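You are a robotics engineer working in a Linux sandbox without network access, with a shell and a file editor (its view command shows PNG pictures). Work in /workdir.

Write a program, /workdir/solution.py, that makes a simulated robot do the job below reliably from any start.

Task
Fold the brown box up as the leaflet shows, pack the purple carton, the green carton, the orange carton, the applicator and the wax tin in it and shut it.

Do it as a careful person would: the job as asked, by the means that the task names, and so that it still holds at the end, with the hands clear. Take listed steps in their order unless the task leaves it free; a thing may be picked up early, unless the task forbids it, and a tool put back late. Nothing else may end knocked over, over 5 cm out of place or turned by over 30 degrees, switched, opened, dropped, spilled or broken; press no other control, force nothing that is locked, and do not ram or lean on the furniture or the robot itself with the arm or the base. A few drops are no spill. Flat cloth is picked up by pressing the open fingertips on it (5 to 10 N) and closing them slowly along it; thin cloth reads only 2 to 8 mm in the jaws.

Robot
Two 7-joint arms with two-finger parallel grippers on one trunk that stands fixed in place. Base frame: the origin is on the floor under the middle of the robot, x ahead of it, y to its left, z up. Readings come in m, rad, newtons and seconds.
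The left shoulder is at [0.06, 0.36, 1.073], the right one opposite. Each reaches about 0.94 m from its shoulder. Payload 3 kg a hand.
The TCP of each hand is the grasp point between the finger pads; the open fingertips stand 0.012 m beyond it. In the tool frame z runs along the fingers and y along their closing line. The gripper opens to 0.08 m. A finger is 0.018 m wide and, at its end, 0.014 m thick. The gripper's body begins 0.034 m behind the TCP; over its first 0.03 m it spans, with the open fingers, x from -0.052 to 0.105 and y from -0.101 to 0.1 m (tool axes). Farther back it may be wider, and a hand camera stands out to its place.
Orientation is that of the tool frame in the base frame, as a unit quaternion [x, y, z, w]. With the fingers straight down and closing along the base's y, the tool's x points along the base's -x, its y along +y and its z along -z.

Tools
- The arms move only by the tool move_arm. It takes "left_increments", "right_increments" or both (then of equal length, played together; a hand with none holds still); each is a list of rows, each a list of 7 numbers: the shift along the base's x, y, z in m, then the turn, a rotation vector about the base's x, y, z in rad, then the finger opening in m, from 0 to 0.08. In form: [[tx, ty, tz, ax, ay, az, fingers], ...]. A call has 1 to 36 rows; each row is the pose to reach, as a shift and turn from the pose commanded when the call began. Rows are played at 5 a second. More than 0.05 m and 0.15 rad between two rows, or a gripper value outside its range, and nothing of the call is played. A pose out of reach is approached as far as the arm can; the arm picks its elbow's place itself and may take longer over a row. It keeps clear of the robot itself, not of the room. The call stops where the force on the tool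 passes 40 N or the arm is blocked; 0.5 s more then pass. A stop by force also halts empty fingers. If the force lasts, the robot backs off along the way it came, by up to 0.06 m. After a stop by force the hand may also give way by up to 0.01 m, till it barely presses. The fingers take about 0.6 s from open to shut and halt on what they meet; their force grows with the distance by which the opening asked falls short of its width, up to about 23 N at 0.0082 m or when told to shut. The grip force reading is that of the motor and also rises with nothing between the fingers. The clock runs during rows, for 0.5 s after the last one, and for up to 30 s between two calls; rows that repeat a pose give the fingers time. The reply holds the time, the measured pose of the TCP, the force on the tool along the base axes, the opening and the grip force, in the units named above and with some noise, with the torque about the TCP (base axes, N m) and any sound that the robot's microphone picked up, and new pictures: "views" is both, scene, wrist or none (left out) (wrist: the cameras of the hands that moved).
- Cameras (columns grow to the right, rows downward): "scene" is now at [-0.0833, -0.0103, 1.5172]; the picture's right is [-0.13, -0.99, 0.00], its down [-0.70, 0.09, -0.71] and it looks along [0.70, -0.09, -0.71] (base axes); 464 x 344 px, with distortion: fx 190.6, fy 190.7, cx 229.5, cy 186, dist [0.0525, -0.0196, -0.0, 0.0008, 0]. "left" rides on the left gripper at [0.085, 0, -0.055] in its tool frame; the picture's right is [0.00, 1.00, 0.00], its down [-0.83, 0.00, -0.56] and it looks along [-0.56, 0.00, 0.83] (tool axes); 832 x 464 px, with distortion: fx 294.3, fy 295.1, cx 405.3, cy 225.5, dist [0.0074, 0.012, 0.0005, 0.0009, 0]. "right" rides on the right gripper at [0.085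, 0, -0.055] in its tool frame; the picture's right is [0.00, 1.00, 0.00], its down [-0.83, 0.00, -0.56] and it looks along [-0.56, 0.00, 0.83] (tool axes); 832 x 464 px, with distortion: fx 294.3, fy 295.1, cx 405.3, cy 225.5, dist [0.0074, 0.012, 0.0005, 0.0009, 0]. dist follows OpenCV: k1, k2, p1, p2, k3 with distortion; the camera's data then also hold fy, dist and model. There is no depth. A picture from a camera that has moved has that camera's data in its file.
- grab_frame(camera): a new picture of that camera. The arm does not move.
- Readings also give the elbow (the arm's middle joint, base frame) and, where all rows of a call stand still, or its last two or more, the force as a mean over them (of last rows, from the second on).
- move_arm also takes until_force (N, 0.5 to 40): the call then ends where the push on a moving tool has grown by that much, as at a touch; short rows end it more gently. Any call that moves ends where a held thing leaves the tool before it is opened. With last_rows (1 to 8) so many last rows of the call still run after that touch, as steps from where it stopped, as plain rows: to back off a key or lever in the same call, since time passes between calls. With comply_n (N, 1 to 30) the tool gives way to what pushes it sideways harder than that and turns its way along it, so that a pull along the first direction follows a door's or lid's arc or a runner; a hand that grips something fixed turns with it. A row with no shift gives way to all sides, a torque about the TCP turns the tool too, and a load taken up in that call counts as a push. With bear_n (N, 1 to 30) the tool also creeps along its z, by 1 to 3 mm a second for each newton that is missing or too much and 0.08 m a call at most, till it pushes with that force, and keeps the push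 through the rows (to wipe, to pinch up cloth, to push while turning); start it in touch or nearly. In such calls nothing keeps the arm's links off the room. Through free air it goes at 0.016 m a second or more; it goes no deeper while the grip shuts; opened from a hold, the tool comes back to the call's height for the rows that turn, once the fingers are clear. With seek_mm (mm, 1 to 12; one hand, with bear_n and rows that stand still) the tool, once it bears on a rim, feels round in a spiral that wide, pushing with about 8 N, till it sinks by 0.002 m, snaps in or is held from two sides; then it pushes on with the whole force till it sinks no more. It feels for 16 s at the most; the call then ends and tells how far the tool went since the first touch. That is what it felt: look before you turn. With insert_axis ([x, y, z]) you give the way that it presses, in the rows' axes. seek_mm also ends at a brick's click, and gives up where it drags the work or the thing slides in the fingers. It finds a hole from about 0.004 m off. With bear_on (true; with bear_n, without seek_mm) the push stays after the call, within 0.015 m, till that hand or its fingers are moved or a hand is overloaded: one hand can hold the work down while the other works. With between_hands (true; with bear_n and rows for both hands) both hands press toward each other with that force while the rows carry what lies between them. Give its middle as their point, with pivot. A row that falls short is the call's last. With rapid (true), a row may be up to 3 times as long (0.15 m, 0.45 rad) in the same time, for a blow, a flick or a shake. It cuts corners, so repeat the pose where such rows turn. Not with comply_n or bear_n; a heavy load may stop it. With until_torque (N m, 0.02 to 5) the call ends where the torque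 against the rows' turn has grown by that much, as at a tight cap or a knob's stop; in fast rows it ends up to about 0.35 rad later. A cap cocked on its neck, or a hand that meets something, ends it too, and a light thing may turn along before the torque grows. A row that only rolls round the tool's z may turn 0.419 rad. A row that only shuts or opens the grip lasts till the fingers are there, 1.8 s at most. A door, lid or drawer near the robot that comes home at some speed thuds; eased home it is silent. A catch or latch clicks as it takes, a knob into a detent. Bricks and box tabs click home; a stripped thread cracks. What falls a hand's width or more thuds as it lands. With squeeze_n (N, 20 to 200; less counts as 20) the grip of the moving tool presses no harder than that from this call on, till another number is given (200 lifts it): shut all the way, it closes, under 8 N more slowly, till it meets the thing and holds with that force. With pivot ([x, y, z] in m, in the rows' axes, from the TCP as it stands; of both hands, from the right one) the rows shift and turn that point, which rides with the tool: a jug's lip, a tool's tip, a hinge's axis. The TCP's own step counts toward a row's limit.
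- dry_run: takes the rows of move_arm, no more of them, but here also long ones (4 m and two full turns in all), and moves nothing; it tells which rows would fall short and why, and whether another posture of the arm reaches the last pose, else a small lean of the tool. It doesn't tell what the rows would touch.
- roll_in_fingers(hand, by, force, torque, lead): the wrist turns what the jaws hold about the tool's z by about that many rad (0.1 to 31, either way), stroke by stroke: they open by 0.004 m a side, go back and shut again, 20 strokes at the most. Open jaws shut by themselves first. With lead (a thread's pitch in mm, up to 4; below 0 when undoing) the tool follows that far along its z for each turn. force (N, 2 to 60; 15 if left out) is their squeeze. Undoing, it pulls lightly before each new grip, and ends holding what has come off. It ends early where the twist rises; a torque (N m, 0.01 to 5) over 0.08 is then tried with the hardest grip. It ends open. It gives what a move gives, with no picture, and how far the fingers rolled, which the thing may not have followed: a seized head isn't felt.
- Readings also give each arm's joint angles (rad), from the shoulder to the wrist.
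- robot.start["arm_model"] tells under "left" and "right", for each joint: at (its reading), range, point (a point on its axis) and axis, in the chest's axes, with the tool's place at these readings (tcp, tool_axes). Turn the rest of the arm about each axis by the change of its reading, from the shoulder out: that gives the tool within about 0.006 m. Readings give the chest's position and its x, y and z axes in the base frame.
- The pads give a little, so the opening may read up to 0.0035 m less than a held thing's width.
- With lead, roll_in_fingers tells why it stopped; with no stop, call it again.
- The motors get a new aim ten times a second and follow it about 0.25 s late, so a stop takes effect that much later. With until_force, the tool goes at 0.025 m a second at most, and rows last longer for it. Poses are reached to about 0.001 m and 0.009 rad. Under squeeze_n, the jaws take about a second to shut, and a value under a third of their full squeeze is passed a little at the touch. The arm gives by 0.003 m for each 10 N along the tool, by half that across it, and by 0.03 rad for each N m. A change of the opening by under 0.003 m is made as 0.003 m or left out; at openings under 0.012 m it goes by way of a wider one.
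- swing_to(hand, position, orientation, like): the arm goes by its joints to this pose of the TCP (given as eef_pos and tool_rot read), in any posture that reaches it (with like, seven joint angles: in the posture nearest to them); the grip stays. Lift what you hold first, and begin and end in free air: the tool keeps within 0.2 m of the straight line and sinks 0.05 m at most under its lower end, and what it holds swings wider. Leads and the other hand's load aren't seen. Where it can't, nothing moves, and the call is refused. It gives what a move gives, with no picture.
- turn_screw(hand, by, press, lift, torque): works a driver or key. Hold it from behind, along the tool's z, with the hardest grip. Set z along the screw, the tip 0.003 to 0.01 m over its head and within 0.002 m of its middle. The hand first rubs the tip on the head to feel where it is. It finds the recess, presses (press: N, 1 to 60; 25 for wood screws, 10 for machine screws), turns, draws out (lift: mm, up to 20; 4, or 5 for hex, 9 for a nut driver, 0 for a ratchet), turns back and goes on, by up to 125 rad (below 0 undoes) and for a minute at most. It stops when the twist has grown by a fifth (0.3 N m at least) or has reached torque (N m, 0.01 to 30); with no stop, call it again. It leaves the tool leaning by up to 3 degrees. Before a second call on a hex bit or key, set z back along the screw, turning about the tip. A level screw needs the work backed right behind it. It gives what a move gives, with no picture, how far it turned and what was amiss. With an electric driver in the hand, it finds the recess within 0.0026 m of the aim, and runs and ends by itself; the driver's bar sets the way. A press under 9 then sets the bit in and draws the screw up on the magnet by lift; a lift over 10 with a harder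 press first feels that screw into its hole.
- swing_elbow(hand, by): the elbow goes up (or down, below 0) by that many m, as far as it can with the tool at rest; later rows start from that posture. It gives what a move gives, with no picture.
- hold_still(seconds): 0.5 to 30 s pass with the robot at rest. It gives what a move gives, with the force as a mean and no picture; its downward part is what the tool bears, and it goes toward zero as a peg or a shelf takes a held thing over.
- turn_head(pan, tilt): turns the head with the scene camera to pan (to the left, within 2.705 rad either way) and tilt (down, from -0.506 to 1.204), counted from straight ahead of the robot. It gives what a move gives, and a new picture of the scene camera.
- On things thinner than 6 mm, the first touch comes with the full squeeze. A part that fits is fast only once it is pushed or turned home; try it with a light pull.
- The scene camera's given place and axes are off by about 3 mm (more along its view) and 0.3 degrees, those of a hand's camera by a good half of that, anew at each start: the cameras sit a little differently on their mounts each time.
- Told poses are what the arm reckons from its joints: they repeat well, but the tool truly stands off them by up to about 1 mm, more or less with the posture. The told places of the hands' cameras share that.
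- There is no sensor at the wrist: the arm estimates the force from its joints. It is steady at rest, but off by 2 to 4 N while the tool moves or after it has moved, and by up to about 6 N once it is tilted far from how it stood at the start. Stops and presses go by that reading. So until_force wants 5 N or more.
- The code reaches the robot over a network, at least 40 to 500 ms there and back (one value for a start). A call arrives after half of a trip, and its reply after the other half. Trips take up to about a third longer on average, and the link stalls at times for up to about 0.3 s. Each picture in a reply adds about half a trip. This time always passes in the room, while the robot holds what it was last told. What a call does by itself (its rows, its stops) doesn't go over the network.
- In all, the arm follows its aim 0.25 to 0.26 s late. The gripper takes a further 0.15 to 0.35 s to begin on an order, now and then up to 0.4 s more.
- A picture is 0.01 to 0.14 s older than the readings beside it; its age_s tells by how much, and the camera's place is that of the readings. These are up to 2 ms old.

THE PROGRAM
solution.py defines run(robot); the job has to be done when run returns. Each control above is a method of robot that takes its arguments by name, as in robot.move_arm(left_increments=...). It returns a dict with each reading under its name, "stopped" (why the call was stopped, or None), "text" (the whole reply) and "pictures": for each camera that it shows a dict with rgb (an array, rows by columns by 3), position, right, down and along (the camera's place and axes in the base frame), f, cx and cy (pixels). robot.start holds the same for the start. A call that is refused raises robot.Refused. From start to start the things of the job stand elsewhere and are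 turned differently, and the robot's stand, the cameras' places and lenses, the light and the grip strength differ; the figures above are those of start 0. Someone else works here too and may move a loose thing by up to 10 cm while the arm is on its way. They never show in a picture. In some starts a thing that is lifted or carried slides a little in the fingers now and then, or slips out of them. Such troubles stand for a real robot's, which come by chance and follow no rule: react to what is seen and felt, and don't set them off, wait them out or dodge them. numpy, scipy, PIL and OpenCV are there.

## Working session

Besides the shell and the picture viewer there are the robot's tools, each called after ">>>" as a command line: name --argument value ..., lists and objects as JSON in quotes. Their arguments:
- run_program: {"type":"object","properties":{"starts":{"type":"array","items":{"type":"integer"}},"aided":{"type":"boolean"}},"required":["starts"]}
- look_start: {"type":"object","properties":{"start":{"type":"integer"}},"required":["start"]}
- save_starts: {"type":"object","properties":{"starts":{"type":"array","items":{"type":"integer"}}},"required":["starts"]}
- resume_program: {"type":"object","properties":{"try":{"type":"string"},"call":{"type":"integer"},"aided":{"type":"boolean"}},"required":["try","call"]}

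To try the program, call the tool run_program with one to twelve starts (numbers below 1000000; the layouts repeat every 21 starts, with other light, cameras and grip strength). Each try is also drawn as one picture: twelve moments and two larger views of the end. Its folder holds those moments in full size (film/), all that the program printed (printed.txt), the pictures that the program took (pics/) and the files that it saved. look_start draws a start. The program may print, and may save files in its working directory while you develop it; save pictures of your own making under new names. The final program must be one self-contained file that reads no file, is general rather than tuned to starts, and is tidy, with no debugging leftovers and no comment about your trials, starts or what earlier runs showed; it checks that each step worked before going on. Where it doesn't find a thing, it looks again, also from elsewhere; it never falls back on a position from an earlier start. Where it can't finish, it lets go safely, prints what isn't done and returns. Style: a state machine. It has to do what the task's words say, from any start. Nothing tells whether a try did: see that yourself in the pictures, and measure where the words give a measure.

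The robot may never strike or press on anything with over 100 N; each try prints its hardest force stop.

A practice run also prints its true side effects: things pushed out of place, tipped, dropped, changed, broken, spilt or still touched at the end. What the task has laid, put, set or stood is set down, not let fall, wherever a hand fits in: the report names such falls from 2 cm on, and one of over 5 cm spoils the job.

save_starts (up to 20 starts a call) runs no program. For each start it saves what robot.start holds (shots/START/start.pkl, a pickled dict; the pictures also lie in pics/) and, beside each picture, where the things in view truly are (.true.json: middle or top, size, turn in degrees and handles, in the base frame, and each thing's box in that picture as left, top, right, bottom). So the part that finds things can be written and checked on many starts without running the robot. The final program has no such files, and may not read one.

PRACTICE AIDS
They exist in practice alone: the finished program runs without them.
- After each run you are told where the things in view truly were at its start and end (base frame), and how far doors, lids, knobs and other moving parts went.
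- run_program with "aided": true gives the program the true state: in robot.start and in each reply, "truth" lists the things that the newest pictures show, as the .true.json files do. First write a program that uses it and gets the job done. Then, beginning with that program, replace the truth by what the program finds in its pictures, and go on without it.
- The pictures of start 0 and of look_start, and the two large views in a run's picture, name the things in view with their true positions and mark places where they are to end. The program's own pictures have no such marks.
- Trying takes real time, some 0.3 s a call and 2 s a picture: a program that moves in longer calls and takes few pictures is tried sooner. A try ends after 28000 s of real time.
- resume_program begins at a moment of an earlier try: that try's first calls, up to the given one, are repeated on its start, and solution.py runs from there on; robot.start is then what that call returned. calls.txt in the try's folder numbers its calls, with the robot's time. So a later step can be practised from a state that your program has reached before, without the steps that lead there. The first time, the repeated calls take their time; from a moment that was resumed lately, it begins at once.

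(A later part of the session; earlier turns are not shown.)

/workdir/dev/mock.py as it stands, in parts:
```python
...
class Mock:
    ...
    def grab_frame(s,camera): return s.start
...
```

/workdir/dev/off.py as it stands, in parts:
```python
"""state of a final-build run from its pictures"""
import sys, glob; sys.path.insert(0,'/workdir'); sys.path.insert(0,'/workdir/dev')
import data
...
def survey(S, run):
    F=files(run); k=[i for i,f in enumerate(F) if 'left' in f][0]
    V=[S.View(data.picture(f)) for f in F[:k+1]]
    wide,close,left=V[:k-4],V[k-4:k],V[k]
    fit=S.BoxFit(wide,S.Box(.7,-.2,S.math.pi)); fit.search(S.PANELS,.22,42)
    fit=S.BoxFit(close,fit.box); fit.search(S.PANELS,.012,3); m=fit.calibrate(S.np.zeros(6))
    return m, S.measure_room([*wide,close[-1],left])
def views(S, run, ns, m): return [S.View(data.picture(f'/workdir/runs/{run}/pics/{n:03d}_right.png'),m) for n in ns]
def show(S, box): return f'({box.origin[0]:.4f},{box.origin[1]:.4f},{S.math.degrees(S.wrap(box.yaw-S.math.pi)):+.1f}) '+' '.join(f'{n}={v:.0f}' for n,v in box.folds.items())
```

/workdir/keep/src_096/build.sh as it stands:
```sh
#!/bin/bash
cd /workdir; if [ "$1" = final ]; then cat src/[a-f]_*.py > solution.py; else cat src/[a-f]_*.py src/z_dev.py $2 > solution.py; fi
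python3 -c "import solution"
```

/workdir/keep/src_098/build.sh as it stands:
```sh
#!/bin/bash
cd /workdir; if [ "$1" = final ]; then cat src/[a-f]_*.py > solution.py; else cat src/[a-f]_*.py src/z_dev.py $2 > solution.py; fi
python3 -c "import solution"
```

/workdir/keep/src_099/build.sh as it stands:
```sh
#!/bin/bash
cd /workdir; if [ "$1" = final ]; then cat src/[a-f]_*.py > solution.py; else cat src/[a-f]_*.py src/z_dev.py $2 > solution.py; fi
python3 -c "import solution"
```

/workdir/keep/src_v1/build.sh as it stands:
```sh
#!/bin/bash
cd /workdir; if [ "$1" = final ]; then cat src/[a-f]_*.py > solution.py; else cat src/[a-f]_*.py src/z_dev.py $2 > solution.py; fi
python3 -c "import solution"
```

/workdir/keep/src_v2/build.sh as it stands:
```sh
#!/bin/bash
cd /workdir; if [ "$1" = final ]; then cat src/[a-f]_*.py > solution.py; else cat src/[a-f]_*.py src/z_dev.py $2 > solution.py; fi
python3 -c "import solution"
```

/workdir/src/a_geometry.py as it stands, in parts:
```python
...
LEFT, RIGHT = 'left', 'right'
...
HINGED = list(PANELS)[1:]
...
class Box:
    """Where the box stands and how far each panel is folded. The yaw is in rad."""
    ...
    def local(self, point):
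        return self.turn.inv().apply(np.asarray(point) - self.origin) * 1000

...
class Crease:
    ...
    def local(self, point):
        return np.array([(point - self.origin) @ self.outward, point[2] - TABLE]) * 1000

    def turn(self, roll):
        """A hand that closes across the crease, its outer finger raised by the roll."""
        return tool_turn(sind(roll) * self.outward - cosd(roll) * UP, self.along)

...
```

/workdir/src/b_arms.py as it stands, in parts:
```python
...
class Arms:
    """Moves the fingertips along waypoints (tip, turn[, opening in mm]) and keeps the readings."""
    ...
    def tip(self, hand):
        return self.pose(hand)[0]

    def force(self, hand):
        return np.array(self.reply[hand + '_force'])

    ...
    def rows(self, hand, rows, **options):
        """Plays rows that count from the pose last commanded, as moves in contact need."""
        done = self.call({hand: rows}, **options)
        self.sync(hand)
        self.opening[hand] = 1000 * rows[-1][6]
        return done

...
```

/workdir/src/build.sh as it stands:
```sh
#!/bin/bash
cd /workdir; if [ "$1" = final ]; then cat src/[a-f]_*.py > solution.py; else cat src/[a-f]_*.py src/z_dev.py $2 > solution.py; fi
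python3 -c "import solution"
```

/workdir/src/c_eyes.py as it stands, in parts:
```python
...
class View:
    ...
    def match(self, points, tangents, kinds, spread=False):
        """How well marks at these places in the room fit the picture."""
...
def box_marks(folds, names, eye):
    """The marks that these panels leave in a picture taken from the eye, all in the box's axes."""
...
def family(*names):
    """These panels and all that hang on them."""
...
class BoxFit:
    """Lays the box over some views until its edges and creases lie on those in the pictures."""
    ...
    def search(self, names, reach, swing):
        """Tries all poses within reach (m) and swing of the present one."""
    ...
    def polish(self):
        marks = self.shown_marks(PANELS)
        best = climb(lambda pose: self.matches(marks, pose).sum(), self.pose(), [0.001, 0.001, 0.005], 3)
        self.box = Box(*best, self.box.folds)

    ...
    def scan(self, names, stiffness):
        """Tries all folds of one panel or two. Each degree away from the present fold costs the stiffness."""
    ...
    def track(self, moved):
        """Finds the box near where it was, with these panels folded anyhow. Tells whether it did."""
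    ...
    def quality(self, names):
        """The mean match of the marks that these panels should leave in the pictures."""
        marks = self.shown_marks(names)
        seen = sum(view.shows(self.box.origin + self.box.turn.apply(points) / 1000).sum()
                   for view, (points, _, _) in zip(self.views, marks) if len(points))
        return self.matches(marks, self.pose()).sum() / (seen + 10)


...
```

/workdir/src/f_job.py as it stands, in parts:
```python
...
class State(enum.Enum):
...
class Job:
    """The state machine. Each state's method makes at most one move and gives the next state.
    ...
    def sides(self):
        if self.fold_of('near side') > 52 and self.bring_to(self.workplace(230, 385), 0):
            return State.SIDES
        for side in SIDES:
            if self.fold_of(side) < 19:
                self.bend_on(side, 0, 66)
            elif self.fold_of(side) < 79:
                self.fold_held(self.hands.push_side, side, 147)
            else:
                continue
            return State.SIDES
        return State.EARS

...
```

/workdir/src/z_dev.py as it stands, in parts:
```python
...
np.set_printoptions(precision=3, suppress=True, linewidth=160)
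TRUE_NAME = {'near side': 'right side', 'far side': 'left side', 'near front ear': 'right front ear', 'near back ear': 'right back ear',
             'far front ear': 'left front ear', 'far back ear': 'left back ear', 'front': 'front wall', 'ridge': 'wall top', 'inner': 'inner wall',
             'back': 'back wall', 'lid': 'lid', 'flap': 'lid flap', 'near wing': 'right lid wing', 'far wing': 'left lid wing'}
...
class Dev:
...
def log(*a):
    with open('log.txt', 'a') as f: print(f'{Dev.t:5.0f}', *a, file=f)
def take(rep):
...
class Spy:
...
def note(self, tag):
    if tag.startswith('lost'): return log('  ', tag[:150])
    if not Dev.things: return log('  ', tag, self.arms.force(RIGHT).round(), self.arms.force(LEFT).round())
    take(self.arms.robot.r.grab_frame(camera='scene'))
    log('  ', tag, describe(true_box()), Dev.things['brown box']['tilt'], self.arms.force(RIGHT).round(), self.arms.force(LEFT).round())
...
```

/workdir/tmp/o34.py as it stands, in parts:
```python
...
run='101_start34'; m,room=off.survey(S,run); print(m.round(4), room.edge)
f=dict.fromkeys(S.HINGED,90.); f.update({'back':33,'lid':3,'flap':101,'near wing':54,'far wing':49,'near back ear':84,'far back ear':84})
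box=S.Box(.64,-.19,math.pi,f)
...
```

```bash
cd /workdir; cat > tmp/o36.py <<'E'
import sys; sys.path.insert(0,'/workdir/dev'); import off, solution as S, numpy as np, math
run='101_start36'; m,room=off.survey(S,run); print(m.round(5).tolist(), room.edge)
f=dict.fromkeys(S.HINGED,0.); f.update({'near side':83,'far side':83,'near back ear':50,'far back ear':50,'near front ear':78,'far front ear':78,'ridge':50,'inner':10})
box=S.Box(.67,-.22,math.pi,f)
def tr(ns,box,moved):
    fit=S.BoxFit(off.views(S,run,ns,m),box); ok=fit.track(moved); print(ns,ok,round(fit.quality(S.PANELS),2),off.show(S,fit.box).replace('near ','n').replace('far ','f')); return fit.box
box=tr((330,332),box,['ridge','inner','near side','far side',*S.FRONT_EARS,*S.BACK_EARS]); box=tr((341,343),box,['ridge','inner']); box=tr((352,354),box,['ridge','inner']); box=tr((368,370),box,['front','ridge']); box=tr((395,397),box,['front','ridge'])
print(box.origin,box.yaw,box.folds)
for ns in ((436,438),(472,474),(509,511),(689,691)):
    box.folds.update(dict.fromkeys(['front', 'ridge', 'inner', *S.SIDES, *S.FRONT_EARS], 90.0)); box=tr(ns,box,['front','ridge','inner',*S.BACK_EARS])
E
python3 tmp/o36.py; grep -n grab runs/101_start36/calls.txt | sed -n '52,66p' | cut -d: -f2 | tr '\n' ';'; python3 - <<'E'
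from PIL import Image, ImageDraw
W=Image.new('RGB',(2*832,3*464))
for i,n in enumerate((368,370,395,397,436,438)):
    im=Image.open(f'/workdir/runs/101_start36/pics/{n}_right.png'); ImageDraw.Draw(im).text((5,5),str(n),fill='yellow'); W.paste(im,(i%2*832,i//2*464))
W.save('/workdir/tmp/a.png')
E
```

```text
[0.00029, -0.00125, -0.001, 0.00067, 0.00084, 0.00066] 0.522
(330, 332) True 0.64 (0.6266,-0.2445,+0.7) front=1 ridge=-7 inner=34 back=0 lid=0 flap=0 nside=82 nwing=0 nfront ear=82 nback ear=54 fside=75 fwing=0 ffront ear=85 fback ear=64
(341, 343) True 0.94 (0.6279,-0.2695,+0.9) front=-1 ridge=71 inner=-8 back=0 lid=0 flap=0 nside=79 nwing=0 nfront ear=82 nback ear=54 fside=78 fwing=0 ffront ear=82 fback ear=63
(352, 354) True 0.91 (0.6305,-0.2018,+0.1) front=-1 ridge=71 inner=-8 back=0 lid=0 flap=0 nside=79 nwing=0 nfront ear=82 nback ear=54 fside=78 fwing=-1 ffront ear=82 fback ear=62
(368, 370) True 0.87 (0.6322,-0.2001,+0.3) front=29 ridge=59 inner=-8 back=0 lid=0 flap=0 nside=81 nwing=0 nfront ear=82 nback ear=51 fside=82 fwing=-1 ffront ear=81 fback ear=52
(395, 397) False 0.25 (0.6333,-0.2018,-0.0) front=29 ridge=59 inner=-8 back=0 lid=0 flap=0 nside=81 nwing=0 nfront ear=82 nback ear=51 fside=82 fwing=-1 ffront ear=81 fback ear=52
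[ 0.6332678 -0.2017807  0.74     ] 3.140890064809877 {'front': 29.0, 'ridge': 59.0, 'inner': -8.0, 'back': 0.0, 'lid': 0.0, 'flap': 0.0, 'near side': 81.0, 'near wing': 0.0, 'near front ear': 82.0, 'near back ear': 51.0, 'far side': 82.0, 'far wing': -1.0, 'far front ear': 81.0, 'far back ear': 52.0}
(436, 438) True 0.89 (0.6354,-0.2060,+0.1) front=87 ridge=108 inner=66 back=0 lid=0 flap=0 nside=90 nwing=0 nfront ear=92 nback ear=47 fside=89 fwing=-1 ffront ear=90 fback ear=52
(472, 474) True 0.85 (0.6410,-0.2116,-0.1) front=87 ridge=108 inner=66 back=0 lid=-1 flap=0 nside=90 nwing=0 nfront ear=90 nback ear=49 fside=89 fwing=0 ffront ear=93 fback ear=53
(509, 511) True 0.88 (0.6463,-0.2165,-0.0) front=87 ridge=108 inner=66 back=0 lid=-1 flap=0 nside=90 nwing=0 nfront ear=90 nback ear=51 fside=89 fwing=0 ffront ear=90 fback ear=55
(689, 691) True 0.86 (0.6716,-0.2372,-1.7) front=89 ridge=123 inner=48 back=0 lid=-1 flap=0 nside=90 nwing=0 nfront ear=94 nback ear=47 fside=90 fwing=0 ffront ear=96 fback ear=53
308 788.3 s grab_frame;321 825.5 s grab_frame;323 829.4 s grab_frame;347 889.7 s grab_frame;349 893.6 s grab_frame;386 980.5 s grab_frame;388 984.4 s grab_frame;421 1051.1 s grab_frame;423 1054.9 s grab_frame;456 1121.1 s grab_frame;458 1125.0 s grab_frame;491 1192.6 s grab_frame;493 1196.4 s grab_frame;526 1272.7 s grab_frame;528 1276.6 s grab_frame;
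```

View /workdir/tmp/a.png

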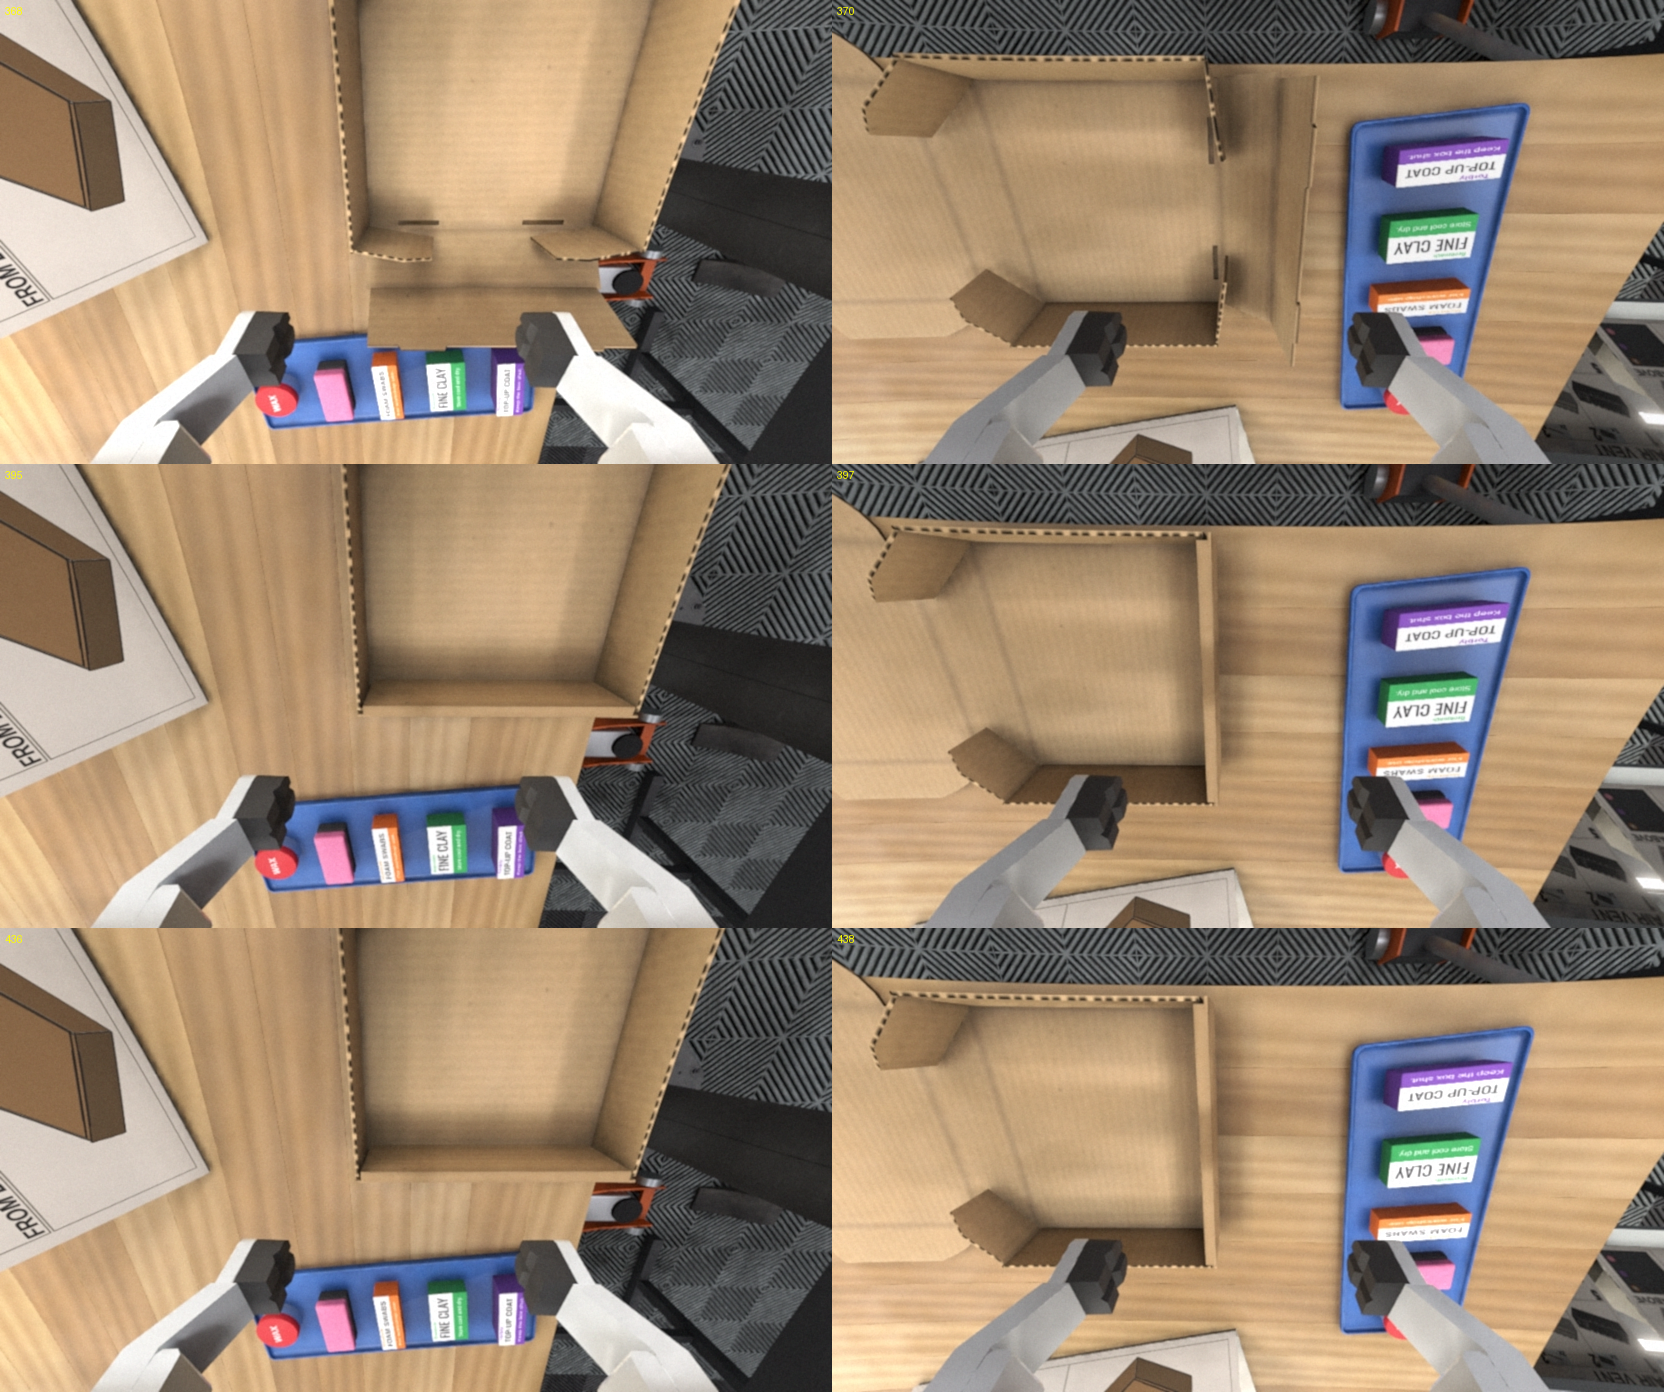

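```bash
cd /workdir; cat > tmp/o36.py <<'E'
import sys; sys.path.insert(0,'/workdir/dev'); import off, solution as S, numpy as np, math
run='101_start36'; m=np.array([0.00029, -0.00125, -0.001, 0.00067, 0.00084, 0.00066])
f={'front': 29.0, 'ridge': 59.0, 'inner': -8.0, 'back': 0.0, 'lid': 0.0, 'flap': 0.0, 'near side': 81.0, 'near wing': 0.0, 'near front ear': 82.0, 'near back ear': 51.0, 'far side': 82.0, 'far wing': -1.0, 'far front ear': 81.0, 'far back ear': 52.0}
box=S.Box(.6322,-.2001,math.pi+.005,f)
def tr(ns,box,moved):
    fit=S.BoxFit(off.views(S,run,ns,m),box); ok=fit.track(moved); print(ns,ok,round(fit.quality(S.PANELS),2),off.show(S,fit.box).replace('near ','n').replace('far ','f')); return fit.box
for ns in ((395,397),(436,438),):
    box.folds.update(dict.fromkeys(['front', 'ridge', 'inner', *S.SIDES, *S.FRONT_EARS], 90.0)); box=tr(ns,box,['front','ridge','inner',*S.BACK_EARS])
E
python3 tmp/o36.py; sed -n '321,349p' runs/101_start36/calls.txt | awk '{printf "%s:%s%s ", $1,$2, ($4=="move_arm"?"":"("substr($4,1,2)")")} END {print ""}'; for r in runs/098_start* runs/099_start* runs/096_start*; do echo $r; grep -A14 " roll_front" $r/log.txt | grep "roll_front\|box\|SOUND\|press_ridge\|->" | cut -c1-150 | head -8; done | head -130
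```

```text
(395, 397) True 0.92 (0.6332,-0.2020,-0.0) front=89 ridge=88 inner=85 back=0 lid=0 flap=0 nside=90 nwing=0 nfront ear=95 nback ear=43 fside=89 fwing=-1 ffront ear=97 fback ear=49
(436, 438) True 0.89 (0.6355,-0.2061,+0.2) front=87 ridge=108 inner=66 back=0 lid=0 flap=0 nside=90 nwing=0 nfront ear=92 nback ear=47 fside=89 fwing=-1 ffront ear=90 fback ear=52
321:825.5(gr) 322:829.3 323:829.4(gr) 324:836.8 325:839.1 326:840.5 327:844.8 328:853.1 329:854.2 330:856.3 331:857.0 332:858.5 333:859.7 334:861.7 335:863.0 336:865.2 337:866.2 338:867.2 339:869.2 340:871.4 341:874.7 342:875.7 343:878.5 344:883.1 345:887.3(sw) 346:889.7 347:889.7(gr) 348:893.5 349:893.6(gr) 
runs/098_start11
  902 roll_front call 351
runs/098_start13
  771 roll_front call 261
  884 roll_front call 301
  918    SOUND heard: click, click
  943    box (0.636,-0.182,+1.1) LS=89 q0.90
  943 press_ridge call 320
  956    -> 54.50081585477784
  965    box (0.636,-0.182,+1.2)  q0.94
 1010    box (0.637,-0.175,+0.9) FL=19 q1.05
runs/098_start14
  747 roll_front call 260
  787    SOUND heard: click, click
  807    box (0.631,-0.191,+0.3) LS=89 q0.91
  807 press_ridge call 281
  819    -> 55.00047998272073
  827    box (0.632,-0.191,+0.4)  q0.91
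  848    box (0.630,-0.165,+0.1)  q1.02
runs/098_start15
  737 roll_front call 238
  850 roll_front call 278
runs/098_start18
  792 roll_front call 305
  848    SOUND heard: click, click
  867    box (0.630,-0.188,+0.4) LS=89 q0.97
runs/098_start19
  832 roll_front call 316
runs/099_start22
  809 roll_front call 312
  847    SOUND heard: click, click
  865    box (0.630,-0.193,+0.4) LS=89 E(-0.7,1.7,0.1) q0.92
  865 press_ridge call 332
  877    -> 55.000311980657244
  885    box (0.631,-0.193,+0.4)  q0.99
  904    box (0.629,-0.167,-0.3)  q1.05
  945    box (0.630,-0.158,-0.6) FL=19 q1.08
runs/099_start23
  750 roll_front call 249
  821    SOUND heard: click, click
  842    box (0.629,-0.195,+2.2) LS=89 q0.92
  842 press_ridge call 282
  856    -> 54.600599790672995
  865    box (0.629,-0.195,+2.2)  q0.96
  888    box (0.630,-0.117,+0.2)  q1.06
runs/099_start24
  765 roll_front call 278
  820    SOUND heard: click, click
  840    box (0.669,-0.269,-0.6) LS=89 q0.91
  840 press_ridge call 306
  853    -> 54.90191982913517
  861    box (0.669,-0.269,-0.5)  q0.92
  881    box (0.668,-0.199,+0.2)  q1.03
  920    box (0.668,-0.194,-0.1) FL=8 q1.06
runs/099_start25
  860 roll_front call 318
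  898    SOUND heard: click, click
  918    box (0.670,-0.224,+0.0) LS=89 q0.97
  918 press_ridge call 338
  931    -> 55.000383993856204
  939    box (0.670,-0.224,+0.0)  q0.94
  960    box (0.668,-0.190,-0.1)  q1.00
 1003    box (0.668,-0.183,-0.5) FL=19 q1.04
runs/099_start26
  806 roll_front call 302
  852    SOUND heard: click, click
  872    box (0.634,-0.283,+0.2) LS=89 q0.89
  872 press_ridge call 327
  885    -> 55.200599979600696
  893    box (0.634,-0.283,+0.2)  q0.99
  914    box (0.630,-0.212,+0.2)  q1.04
runs/099_start28
  816 roll_front call 290
  854    SOUND heard: click, click
  878    box (0.669,-0.191,+0.0) LS=89 q0.89
  878 press_ridge call 311
  891    -> 55.00043198833637
  899    box (0.669,-0.191,+0.1)  q0.89
  920    box (0.668,-0.160,-0.2)  q0.96
  959    box (0.666,-0.149,-0.2)  q0.98
runs/099_start29
  840 roll_front call 322
  878    SOUND heard: click, click
  897    box (0.627,-0.146,+0.5) LS=89 q0.91
  897 press_ridge call 343
  909    -> 55.000383984256665
  917    box (0.627,-0.146,+0.5)  q0.96
  937    box (0.629,-0.066,-0.1)  q1.02
  977    box (0.630,-0.058,-0.5) FL=19 q1.04
runs/099_start30
  809 roll_front call 283
  916    box (0.630,-0.196,+0.7) FW=52 WT=64 IW=44 RS=84 RFE=82 LS=83 LFE=82 E:WT-19 E:IW+19 E:RFE+10 E:LFE+9 q0.94
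  916 roll_front call 324
 1018    box (0.629,-0.195,+0.7) LS=88 q0.90
 1018 roll_front call 363
 1040    SOUND heard: click, click
 1061    box (0.629,-0.197,+0.7)  q1.02
 1061 press_ridge call 377
runs/096_start10
  723 roll_front call 271
  761    SOUND heard: click, click
  780    box (0.633,-0.188,+0.7) LS=89 q0.99
  780 press_ridge call 291
  792    -> 55.0001919890567
  800    box (0.633,-0.187,+0.8)  q0.99
  821    box (0.631,-0.166,+0.0)  q1.06
runs/096_start11
  816 roll_front call 307
runs/096_start14
 1002 roll_front call 376
 1028    short left [ 0.588 -0.108  0.765] by 0.015 0.10 stretch 0.624 F [-3. -3. 14.] ['g', 'roll_front', 'must', 'move'] [0.428, 0.887, 0.34, 1.557,
 1058    box (0.633,-0.202,+0.3) FW=28 IW=67 RBE=51 LBE=57 E:WT+5 E:IW-5 q0.90
 1058 roll_front call 393
 1162 roll_front call 432
 1266 roll_front call 471
 1370 roll_front call 510
 1434    SOUND heard: click, click
runs/096_start15
  777 roll_front call 241
  894 roll_front call 282
  919    moved purple carton [0.589, 0.064, 0.757] -> [0.589, 0.058, 0.757] -83.0 0
 1007 roll_front call 321
 1032    moved purple carton [0.589, 0.058, 0.757] -> [0.589, 0.037, 0.757] -83.0 0
 1122 roll_front call 361
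 1146    moved purple carton [0.59, 0.037, 0.757] -> [0.59, 0.007, 0.757] -78.0 0
 1146    moved green carton [0.653, 0.068, 0.753] -> [0.651, 0.044, 0.753] -78.0 0
runs/096_start16
  745 roll_front call 265
  811    SOUND heard: click, click
runs/096_start17
```

```bash
cd /workdir; cat > tmp/o36.py <<'E'
import sys; sys.path.insert(0,'/workdir/dev'); import off, solution as S, numpy as np, math
run='101_start36'; m=np.array([0.00029, -0.00125, -0.001, 0.00067, 0.00084, 0.00066])
f={'front': 29.0, 'ridge': 59.0, 'inner': -8.0, 'back': 0.0, 'lid': 0.0, 'flap': 0.0, 'near side': 81.0, 'near wing': 0.0, 'near front ear': 82.0, 'near back ear': 51.0, 'far side': 82.0, 'far wing': -1.0, 'far front ear': 81.0, 'far back ear': 52.0}
rng=np.random.default_rng(0); V=off.views(S,run,(395,397),m)
for k in range(10):
    box=S.Box(.6322+rng.normal()*.0005,-.2001+rng.normal()*.0005,math.pi+.005+rng.normal()*.002,f)
    box.folds.update(dict.fromkeys(['front', 'ridge', 'inner', *S.SIDES, *S.FRONT_EARS], 90.0))
    fit=S.BoxFit(V,box); ok=fit.track(['front','ridge','inner',*S.BACK_EARS]); print(ok,round(fit.quality(S.PANELS),2),off.show(S,fit.box).replace('near ','n').replace('far ','f')[:70])
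E
python3 tmp/o36.py
```

```text
True 0.91 (0.6331,-0.2019,+0.0) front=89 ridge=88 inner=85 back=0 lid=0 flap=0 n
True 0.73 (0.6331,-0.2028,+0.1) front=78 ridge=103 inner=84 back=0 lid=0 flap=0 
True 0.73 (0.6331,-0.2028,+0.1) front=78 ridge=103 inner=84 back=0 lid=0 flap=0 
True 0.68 (0.6331,-0.2029,+0.0) front=78 ridge=103 inner=84 back=0 lid=0 flap=0 
True 0.91 (0.6332,-0.2020,-0.0) front=89 ridge=88 inner=85 back=0 lid=0 flap=0 n
True 0.7 (0.6332,-0.2028,-0.0) front=78 ridge=103 inner=84 back=0 lid=0 flap=0 
True 0.73 (0.6331,-0.2028,+0.1) front=78 ridge=103 inner=84 back=0 lid=0 flap=0 
True 0.7 (0.6332,-0.2028,-0.0) front=78 ridge=103 inner=84 back=0 lid=0 flap=0 
True 0.73 (0.6331,-0.2028,+0.0) front=78 ridge=103 inner=84 back=0 lid=0 flap=0 
True 0.72 (0.6331,-0.2028,+0.0) front=78 ridge=103 inner=84 back=0 lid=0 flap=0 
```

```bash
cd /workdir; ls dev; cat > tmp/o34.py <<'E'
import sys; sys.path.insert(0,'/workdir/dev'); import off, solution as S, numpy as np, math
run='101_start34'; m=np.array([ 0.0009,0.0003,0.0002,-0.0023,-0.0001,0.0004])
f={'front':89,'ridge':90,'inner':90,'back':60,'lid':25,'flap':98,'near side':89,'near wing':60,'near front ear':85,'near back ear':87,'far side':88,'far wing':55,'far front ear':95,'far back ear':86}
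V=off.views(S,run,(912,914),m)
box=S.Box(.6286,-.1791,math.pi+math.radians(5.8),f)
fit=S.BoxFit(V,box); still=[n for n in S.PANELS if n not in S.family('back','lid')]
fit.search(still,.048,12); print(off.show(S,fit.box)[:30], fit.quality(still))
b=fit.box
res=[]
for back in range(30,93,3):
    lids=np.arange(10,100,3.); sc=0; n=0
    for view in V:
        marks=S.box_marks({**b.folds,'back':np.full(len(lids),float(back)),'lid':lids},S.family('back','lid'),b.local(view.position)); turn=b.turn.as_matrix().T
        sc=sc+(view.match(marks.points@turn/1000+b.origin,marks.tangents@turn,marks.kinds)*marks.shown).sum(1); n=n+marks.shown.sum(1)
    res+=[(round(s,1),back,l,k) for s,l,k in zip(sc,lids,n)]
for r in sorted(res)[-8:]: print(r)
for back,lid in ((42,52),(43,50),(41,53)):
    fit.box=S.Box(*b.origin[:2],b.yaw,{**b.folds,'back':back,'lid':lid})
    for _ in range(2):
        for name in ['lid','back','flap','near wing','far wing']: fit.scan([name],.1)
        fit.polish()
    print(off.show(S,fit.box).replace('near ','n').replace('far ','f'),fit.quality(S.PANELS),fit.quality(S.family('back','lid')))
E
python3 tmp/o34.py
```

```text
__pycache__
b.sh
base0.py
base1.py
base2.py
c.py
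data.py
exp.py
fold1.py
fold2.py
fold3.py
fold4.py
kin.py
l.sh
lib.py
lid.py
m.py
mock.py
off.py
over.py
pack.py
r.sh
s.sh
show.py
steps.py
strokes.py
viz.py
(0.6409,-0.1860,+2.1) front=89 0.5506747419967789
(np.float32(55.7), 81, np.float64(94.0), np.int64(223))
(np.float32(62.7), 87, np.float64(91.0), np.int64(212))
(np.float32(63.2), 51, np.float64(55.0), np.int64(210))
(np.float32(63.7), 33, np.float64(73.0), np.int64(210))
(np.float32(65.5), 39, np.float64(67.0), np.int64(212))
(np.float32(65.9), 51, np.float64(52.0), np.int64(240))
(np.float32(66.8), 36, np.float64(70.0), np.int64(212))
(np.float32(94.5), 90, np.float64(91.0), np.int64(205))
(0.6408,-0.1861,+2.1) front=89 ridge=90 inner=90 back=42 lid=63 flap=114 nside=89 nwing=85 nfront ear=85 nback ear=87 fside=88 fwing=55 ffront ear=95 fback ear=86 0.588302472315797 0.4232405430294689
(0.6409,-0.1860,+2.2) front=89 ridge=90 inner=90 back=46 lid=62 flap=96 nside=89 nwing=86 nfront ear=85 nback ear=87 fside=88 fwing=48 ffront ear=95 fback ear=86 0.6840163343534695 0.6661594488681891
(0.6408,-0.1860,+2.1) front=89 ridge=90 inner=90 back=40 lid=65 flap=93 nside=89 nwing=85 nfront ear=85 nback ear=87 fside=88 fwing=56 ffront ear=95 fback ear=86 0.600874254587857 0.4329629713489163
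```

```bash
cd /workdir; cat > tmp/res34.py <<'E'

def run(robot):
    import sys; sys.path.insert(0,'/workdir/dev'); import off
    take(robot.start); job = Dev.job = Job(Spy(robot))
    job.eyes.mount[RIGHT] = np.array([0.0009,0.0003,0.0002,-0.0023,-0.0001,0.0004])
    f=dict.fromkeys(HINGED,90.); f.update({'back':30,'lid':-1,'flap':101,'near wing':52,'far wing':54,'near back ear':87,'far back ear':85})
    job.box = Box(.6270,-.1889,math.pi+math.radians(.4),f); job.state=State.SHUT; job.VISITS[State.SHUT]=1
    take(robot.grab_frame(camera='right')); note(job.hands,'begin')
    _call=Arms.call
    def call(self, rows, **o):
        ok=_call(self,rows,**o)
        if min(self.tip(LEFT)[2],self.tip(RIGHT)[2])<.93:
            for c in ('left','right'): take(robot.grab_frame(camera=c))
            note(job.hands,' '.join(f'{h[0]}{len(r)}' for h,r in rows.items())+f' R{job.box.local(self.tip(RIGHT)).round()} L{job.box.local(self.tip(LEFT)).round()}')
        return ok
    Arms.call=call
    try: job.run(); print('END', job.state, Dev.t)
    except Exception as e: log(traceback.format_exc()[-900:]); print('FAILED', repr(e)[:200])
E
src/build.sh dev tmp/res34.py
```

```text
(no output)
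```

>>> resume_program --try "101_start34" --call 800 --aided true

```text
start 34: the program ran to its end; ended at 2158 s after 101 calls; force stops 2, the hardest at 40 N; side effects: none; picture: runs/102_start34/film.png
truly, at the start (base frame, m): brown box middle [0.676, -0.224, 0.741], turned -173.0 degrees; purple carton middle [0.589, 0.235, 0.757], turned -115.0 degrees; brown box inside top [0.676, -0.226, 0.743], turned -173.0 degrees; green carton middle [0.648, 0.207, 0.753], turned -115.0 degrees; orange carton middle [0.705, 0.18, 0.754], turned -115.0 degrees; applicator middle [0.759, 0.155, 0.755], turned -115.0 degrees; wax tin middle [0.818, 0.127, 0.754], turned -115.0 degrees; blue goods tray middle [0.702, 0.182, 0.744], turned -115.0 degrees; brown box right side middle [0.548, -0.239, 0.741], turned to 0.0 degrees (shut 90.0, open 0.0); brown box right front ear middle [0.535, -0.122, 0.741], turned to -0.0 degrees (shut 90.0, open 0.0); brown box front wall middle [0.662, -0.107, 0.741], turned to -0.0 degrees (shut 90.0, open 0.0); brown box wall top middle [0.659, -0.077, 0.741], turned to -0.0 degrees (shut 90.0, open 0.0); brown box inner wall middle [0.655, -0.048, 0.741], turned to -0.0 degrees (shut 90.0, open 0.0); brown box right back ear middle [0.562, -0.356, 0.741], turned to 0.0 degrees (shut 90.0, open 0.0); brown box back wall middle [0.689, -0.342, 0.741], turned to -0.0 degrees (shut 90.0, open 0.0); brown box left side middle [0.803, -0.21, 0.741], turned to 0.0 degrees (shut 90.0, open 0.0)
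truly, at the end (base frame, m): teal towel middle [0.698, -0.72, 0.759], its own corners [[0.714, -0.713, 0.741], [0.76, -0.8, 0.741], [0.714, -0.752, 0.791], [0.6, -0.624, 0.741]], 29% lying open; blue goods tray middle [0.702, 0.182, 0.744], turned -115.0 degrees; brown box back wall middle [0.639, -0.278, 0.768], turned to 90.3 degrees (shut 90.0, open 0.0)
truly, parts that move: brown box right side turns from 90 (shut) to 0 (open) degrees: 0 at the start, 0 to 143 on the way, 89.2 at the end; brown box right front ear turns from 90 (shut) to 0 (open) degrees: -0 at the start, -18.6 to 140.4 on the way, 89.6 at the end; brown box front wall turns from 90 (shut) to 0 (open) degrees: -0 at the start, -0.8 to 90.5 on the way, 89.5 at the end; brown box wall top turns from 90 (shut) to 0 (open) degrees: -0 at the start, -0.1 to 106.6 on the way, 89.9 at the end; brown box inner wall turns from 90 (shut) to 0 (open) degrees: -0 at the start, -2.2 to 111.3 on the way, 89.3 at the end; brown box right back ear turns from 90 (shut) to 0 (open) degrees: 0 at the start, -18.6 to 148.6 on the way, 89.8 at the end; brown box back wall turns from 90 (shut) to 0 (open) degrees: -0 at the start, -1.5 to 90.5 on the way, 90.3 at the end; brown box left side turns from 90 (shut) to 0 (open) degrees: 0 at the start, 0 to 141.1 on the way, 89.2 at the end
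Could not shut the lid. Not done: shut the lid.
END State.SHUT 2157.7
```

```bash
cd /workdir; cat runs/102_start34/log.txt | cut -c1-190
```

```text
 2071    begin (0.627,-0.198,+0.2) WT=90 BW=29 RS=90 RW=51 RBE=87 LS=89 LW=52 LBE=85 0 [2. 0. 2.] [ 1. -1. -0.]
 2071 shut_lid call 0
 2076    l16 R[ 10.  60. 206.] L[102. -75.  77.] (0.627,-0.189,+0.2) FW=90 IW=89 RFE=90 LFE=90 0 [ 2. -1.  1.] [ 0. -1.  0.]
 2078    l3 R[ 10.  60. 206.] L[101. -56.  32.] (0.627,-0.189,+0.2)  0 [ 1. -0.  1.] [ 2. -1.  0.]
 2080    l1 R[ 10.  60. 206.] L[101. -56.  32.] (0.627,-0.189,+0.4)  0 [ 1. -0.  0.] [ 2. -1. -0.]
 2081    l1 R[ 10.  60. 206.] L[101. -56.  32.] (0.627,-0.189,+0.4)  0 [ 1. -0.  0.] [ 1. -1.  3.]
 2086    r18 R[-95. 310.  91.] L[101. -56.  32.] (0.627,-0.189,+0.4) FL=101 0 [2. 1. 0.] [ 1. -4.  3.]
 2093    r27 R[-102.   11.  163.] L[101. -56.  32.] (0.627,-0.188,+1.0) LID=34 RBE=90 LBE=90 0 [ 2. -1.  2.] [0. 1. 5.]
 2095    l6 R[-102.   11.  163.] L[102. -75.  77.] (0.627,-0.188,+1.0)  0 [ 1. -1.  2.] [ 1. -1. -1.]
 2102    l25 R[-102.   11.  163.] L[135.   2. 159.] (0.627,-0.188,+1.0) BW=90 0 [ 1. -1.  1.] [ 0. -4. -1.]
 2106    moved orange carton [0.629, -0.166, 0.753] -> [0.63, -0.163, 0.753] -89.0 0
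 2106    moved applicator [0.577, -0.157, 0.754] -> [0.577, -0.154, 0.754] -89.0 0
 2106    r12 l12 R[-71.   9. 159.] L[102.  -3. 154.] (0.628,-0.185,+1.0) RW=91 LW=98 0 [6. 0. 2.] [-6. -2. -1.]
 2111    moved purple carton [0.679, -0.161, 0.756] -> [0.682, -0.158, 0.756] -88.0 0
 2111    r19 l19 R[-90. -20.  97.] L[101. -42.  90.] (0.630,-0.185,+2.0) LID=60 LW=100 0 [4. 1. 4.] [-3. -3. -0.]
 2113    r6 l6 R[-102.  -21.   96.] L[121. -40.  92.] (0.630,-0.185,+4.0) LID=63 RW=88 LW=87 0 [ 0.  1. -0.] [ 0. -2. -2.]
 2116    moved purple carton [0.681, -0.156, 0.756] -> [0.686, -0.157, 0.756] -87.0 0
 2116    r4 R[-113.  -21.   86.] L[121. -40.  91.] (0.634,-0.186,+3.0) LID=67 0 [0. 0. 3.] [ 0. -2. -2.]
 2117    r3 R[-113.  -23.   81.] L[121. -40.  92.] (0.634,-0.186,+3.0) LID=71 0 [0. 1. 5.] [ 0. -2. -2.]
 2119    r3 R[-113.  -24.   73.] L[121. -40.  92.] (0.635,-0.186,+3.0) LID=76 0 [ 1. -0.  4.] [ 0. -2. -2.]
 2121    r3 R[-113.  -24.   66.] L[121. -40.  92.] (0.635,-0.186,+3.0) LID=81 0 [1. 2. 5.] [ 0. -2. -2.]
 2123    r3 R[-113.  -25.   60.] L[121. -40.  92.] (0.635,-0.186,+3.0) LID=86 0 [0. 3. 5.] [ 0. -2. -2.]
 2125    r2 R[-112.  -25.   55.] L[121. -40.  92.] (0.635,-0.186,+3.0) LID=89 0 [-0.  2.  6.] [ 0. -2. -2.]
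 2126    l2 R[-113.  -25.   55.] L[191. -41. 102.] (0.635,-0.186,+3.0)  0 [1. 2. 6.] [ 0. -4. -1.]
 2129    r6 R[-112.  -24.   83.] L[191. -40. 102.] (0.635,-0.186,+3.0)  0 [ 1. -1.  0.] [-0. -3. -0.]
 2131    r3 R[-113.  -23.  183.] L[191. -40. 102.] (0.635,-0.186,+3.0)  0 [ 1. -0.  0.] [-0. -3. -0.]
 2131    -> 178.51351351351352
 2133    r2 R[-113.  -24.  187.] L[192. -40. 102.] (0.635,-0.186,+3.0)  0 [1. 0. 1.] [-0. -3. -0.]
 2136    r10 R[-118.  -24.  287.] L[191. -40. 102.] (0.635,-0.186,+3.0)  0 [ 1. -1. -0.] [-0. -3. -0.]
 2138    l2 R[-118.  -24.  287.] L[192. -40. 105.] (0.635,-0.186,+3.0)  0 [ 1. -0.  1.] [ 1. -2. -0.]
 2142    l10 R[-118.  -24.  287.] L[225. -42. 189.] (0.635,-0.186,+3.0)  0 [0. 0. 0.] [ 1. -1. -1.]
 2154    parked left [-2.06  0.69  2.02  2.51 -0.7   1.1  -1.13]
 2158    parked right [-2.02  1.26  1.83  2.26 -1.17  1.56 -1.29]
```

```bash
cd /workdir; cat > tmp/o34.py <<'E'
import sys; sys.path.insert(0,'/workdir/dev'); import off, solution as S, numpy as np, math, data
run='101_start34'; m,room=off.survey(S,run); print(m.tolist())
rng=np.random.default_rng(0); V=off.views(S,run,(863,865),m)
for k in range(5):
    f=dict.fromkeys(S.HINGED,90.); f.update({'back':30,'lid':-1,'flap':101,'near wing':52,'far wing':54,'near back ear':85,'far back ear':85})
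    fit=S.BoxFit(V,S.Box(.627+rng.normal()*.0003,-.1886+rng.normal()*.0003,math.pi+.007,f)); fit.track([]); print(off.show(S,fit.box)[:60])
E
python3 tmp/o34.py; cat > tmp/res34.py <<'E'

def run(robot):
    take(robot.start); job = Dev.job = Job(Spy(robot))
    job.eyes.mount[RIGHT] = np.array([0.0009,0.0003,0.0002,-0.0023,-0.0001,0.0004])
    f=dict.fromkeys(HINGED,90.); f.update({'back':30,'lid':-1,'flap':101,'near wing':52,'far wing':54,'near back ear':87,'far back ear':85})
    job.box = Box(.6270,-.1889,math.pi+math.radians(.4),f); job.state=State.SHUT; job.VISITS[State.SHUT]=1
    _call=Arms.call
    def call(self, rows, **o):
        ok=_call(self,rows,**o)
        log(' '.join(f'{h[0]}{len(r)}' for h,r in rows.items())+f' R{job.box.local(self.tip(RIGHT)).round()} L{job.box.local(self.tip(LEFT)).round()}', self.force(RIGHT).round(), self.force(LEFT).round(), np.round(self.reply['right_elbow'],2), self.reply['stopped'] or '')
        if self.reply['stopped']:
            for c in ('left','right'): take(robot.grab_frame(camera=c))
            note(job.hands,'at stop')
        return ok
    Arms.call=call
    try: job.run(); print('END', job.state, Dev.t)
    except Exception as e: log(traceback.format_exc()[-900:]); print('FAILED', repr(e)[:200])
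E
src/build.sh dev tmp/res34.py
```

```text
[0.00090849375, 0.0002578812500000001, 0.00021099375000000002, -0.0022729125, -0.00010980750000000002, 0.00039930000000000016]Traceback (most recent call last):
  File "/workdir/tmp/o34.py", line 6, in <module>
    fit=S.BoxFit(V,S.Box(.627+rng.normal()*.0003,-.1886+rng.normal()*.0003,math.pi+.007,f)); fit.track([]); print(off.show(S,fit.box)[:60])
                                                                                             ~~~~~~~~~^^^^
  File "/workdir/solution.py", line 2071, in track
    record('box', prior=prior, moved=list(moved), true=dump(true_box()), est=dump(self.box), ok=bool(ok), mount=list(Dev.job.eyes.mount[RIGHT]))
                                                                                                                     ^^^^^^^^^^^^
AttributeError: 'NoneType' object has no attribute 'eyes'
```

>>> resume_program --try "101_start34" --call 800 --aided true

```text
start 34: the program ran to its end; ended at 2141 s after 27 calls; force stops 0; side effects: none; picture: runs/103_start34/film.png
truly, at the start (base frame, m): brown box middle [0.676, -0.224, 0.741], turned -173.0 degrees; purple carton middle [0.589, 0.235, 0.757], turned -115.0 degrees; brown box inside top [0.676, -0.226, 0.743], turned -173.0 degrees; green carton middle [0.648, 0.207, 0.753], turned -115.0 degrees; orange carton middle [0.705, 0.18, 0.754], turned -115.0 degrees; applicator middle [0.759, 0.155, 0.755], turned -115.0 degrees; wax tin middle [0.818, 0.127, 0.754], turned -115.0 degrees; blue goods tray middle [0.702, 0.182, 0.744], turned -115.0 degrees; brown box right side middle [0.548, -0.239, 0.741], turned to 0.0 degrees (shut 90.0, open 0.0); brown box right front ear middle [0.535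, -0.122, 0.741], turned to -0.0 degrees (shut 90.0, open 0.0); brown box front wall middle [0.662, -0.107, 0.741], turned to -0.0 degrees (shut 90.0, open 0.0); brown box wall top middle [0.659, -0.077, 0.741], turned to -0.0 degrees (shut 90.0, open 0.0); brown box inner wall middle [0.655, -0.048, 0.741], turned to -0.0 degrees (shut 90.0, open 0.0); brown box right back ear middle [0.562, -0.356, 0.741], turned to 0.0 degrees (shut 90.0, open 0.0); brown box back wall middle [0.689, -0.342, 0.741], turned to -0.0 degrees (shut 90.0, open 0.0); brown box left side middle [0.803, -0.21, 0.741], turned to 0.0 degrees (shut 90.0, open 0.0)
truly, at the end (base frame, m): brown box middle [0.635, -0.186, 0.741], turned -177.0 degrees; purple carton middle [0.686, -0.157, 0.756], turned -86.0 degrees; green carton middle [0.589, -0.233, 0.752], turned -88.0 degrees; orange carton middle [0.636, -0.163, 0.753], turned -87.0 degrees; applicator middle [0.583, -0.156, 0.754], turned -88.0 degrees; wax tin middle [0.678, -0.235, 0.753], turned -98.0 degrees; teal towel middle [0.698, -0.72, 0.759], its own corners [[0.714, -0.713, 0.741], [0.76, -0.8, 0.741], [0.714, -0.752, 0.791], [0.6, -0.624, 0.741]], 29% lying open; blue goods tray middle [0.702, 0.182, 0.744], turned -115.0 degrees; brown box right back ear middle [0.567, -0.278, 0.768], turned to 90.0 degrees (shut 90.0, open 0.0); brown box back wall middle [0.64, -0.277, 0.768], turned to 90.5 degrees (shut 90.0, open 0.0)
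truly, parts that move: brown box right side turns from 90 (shut) to 0 (open) degrees: 0 at the start, 0 to 89.8 on the way, 89.2 at the end; brown box right front ear turns from 90 (shut) to 0 (open) degrees: -0 at the start, -0 to 89.6 on the way, 89.6 at the end; brown box front wall turns from 90 (shut) to 0 (open) degrees: -0 at the start, -0 to 89.5 on the way, 89.5 at the end; brown box wall top turns from 90 (shut) to 0 (open) degrees: -0 at the start, -0 to 90 on the way, 89.9 at the end; brown box inner wall turns from 90 (shut) to 0 (open) degrees: -0 at the start, -0 to 89.3 on the way, 89.3 at the end; brown box right back ear turns from 90 (shut) to 0 (open) degrees: 0 at the start, 0 to 90 on the way, 90 at the end; brown box back wall turns from 90 (shut) to 0 (open) degrees: -0 at the start, -0 to 90.5 on the way, 90.5 at the end; brown box left side turns from 90 (shut) to 0 (open) degrees: 0 at the start, 0 to 89.2 on the way, 89.2 at the end
Could not shut the lid. Not done: shut the lid.
END State.SHUT 2141.2
```

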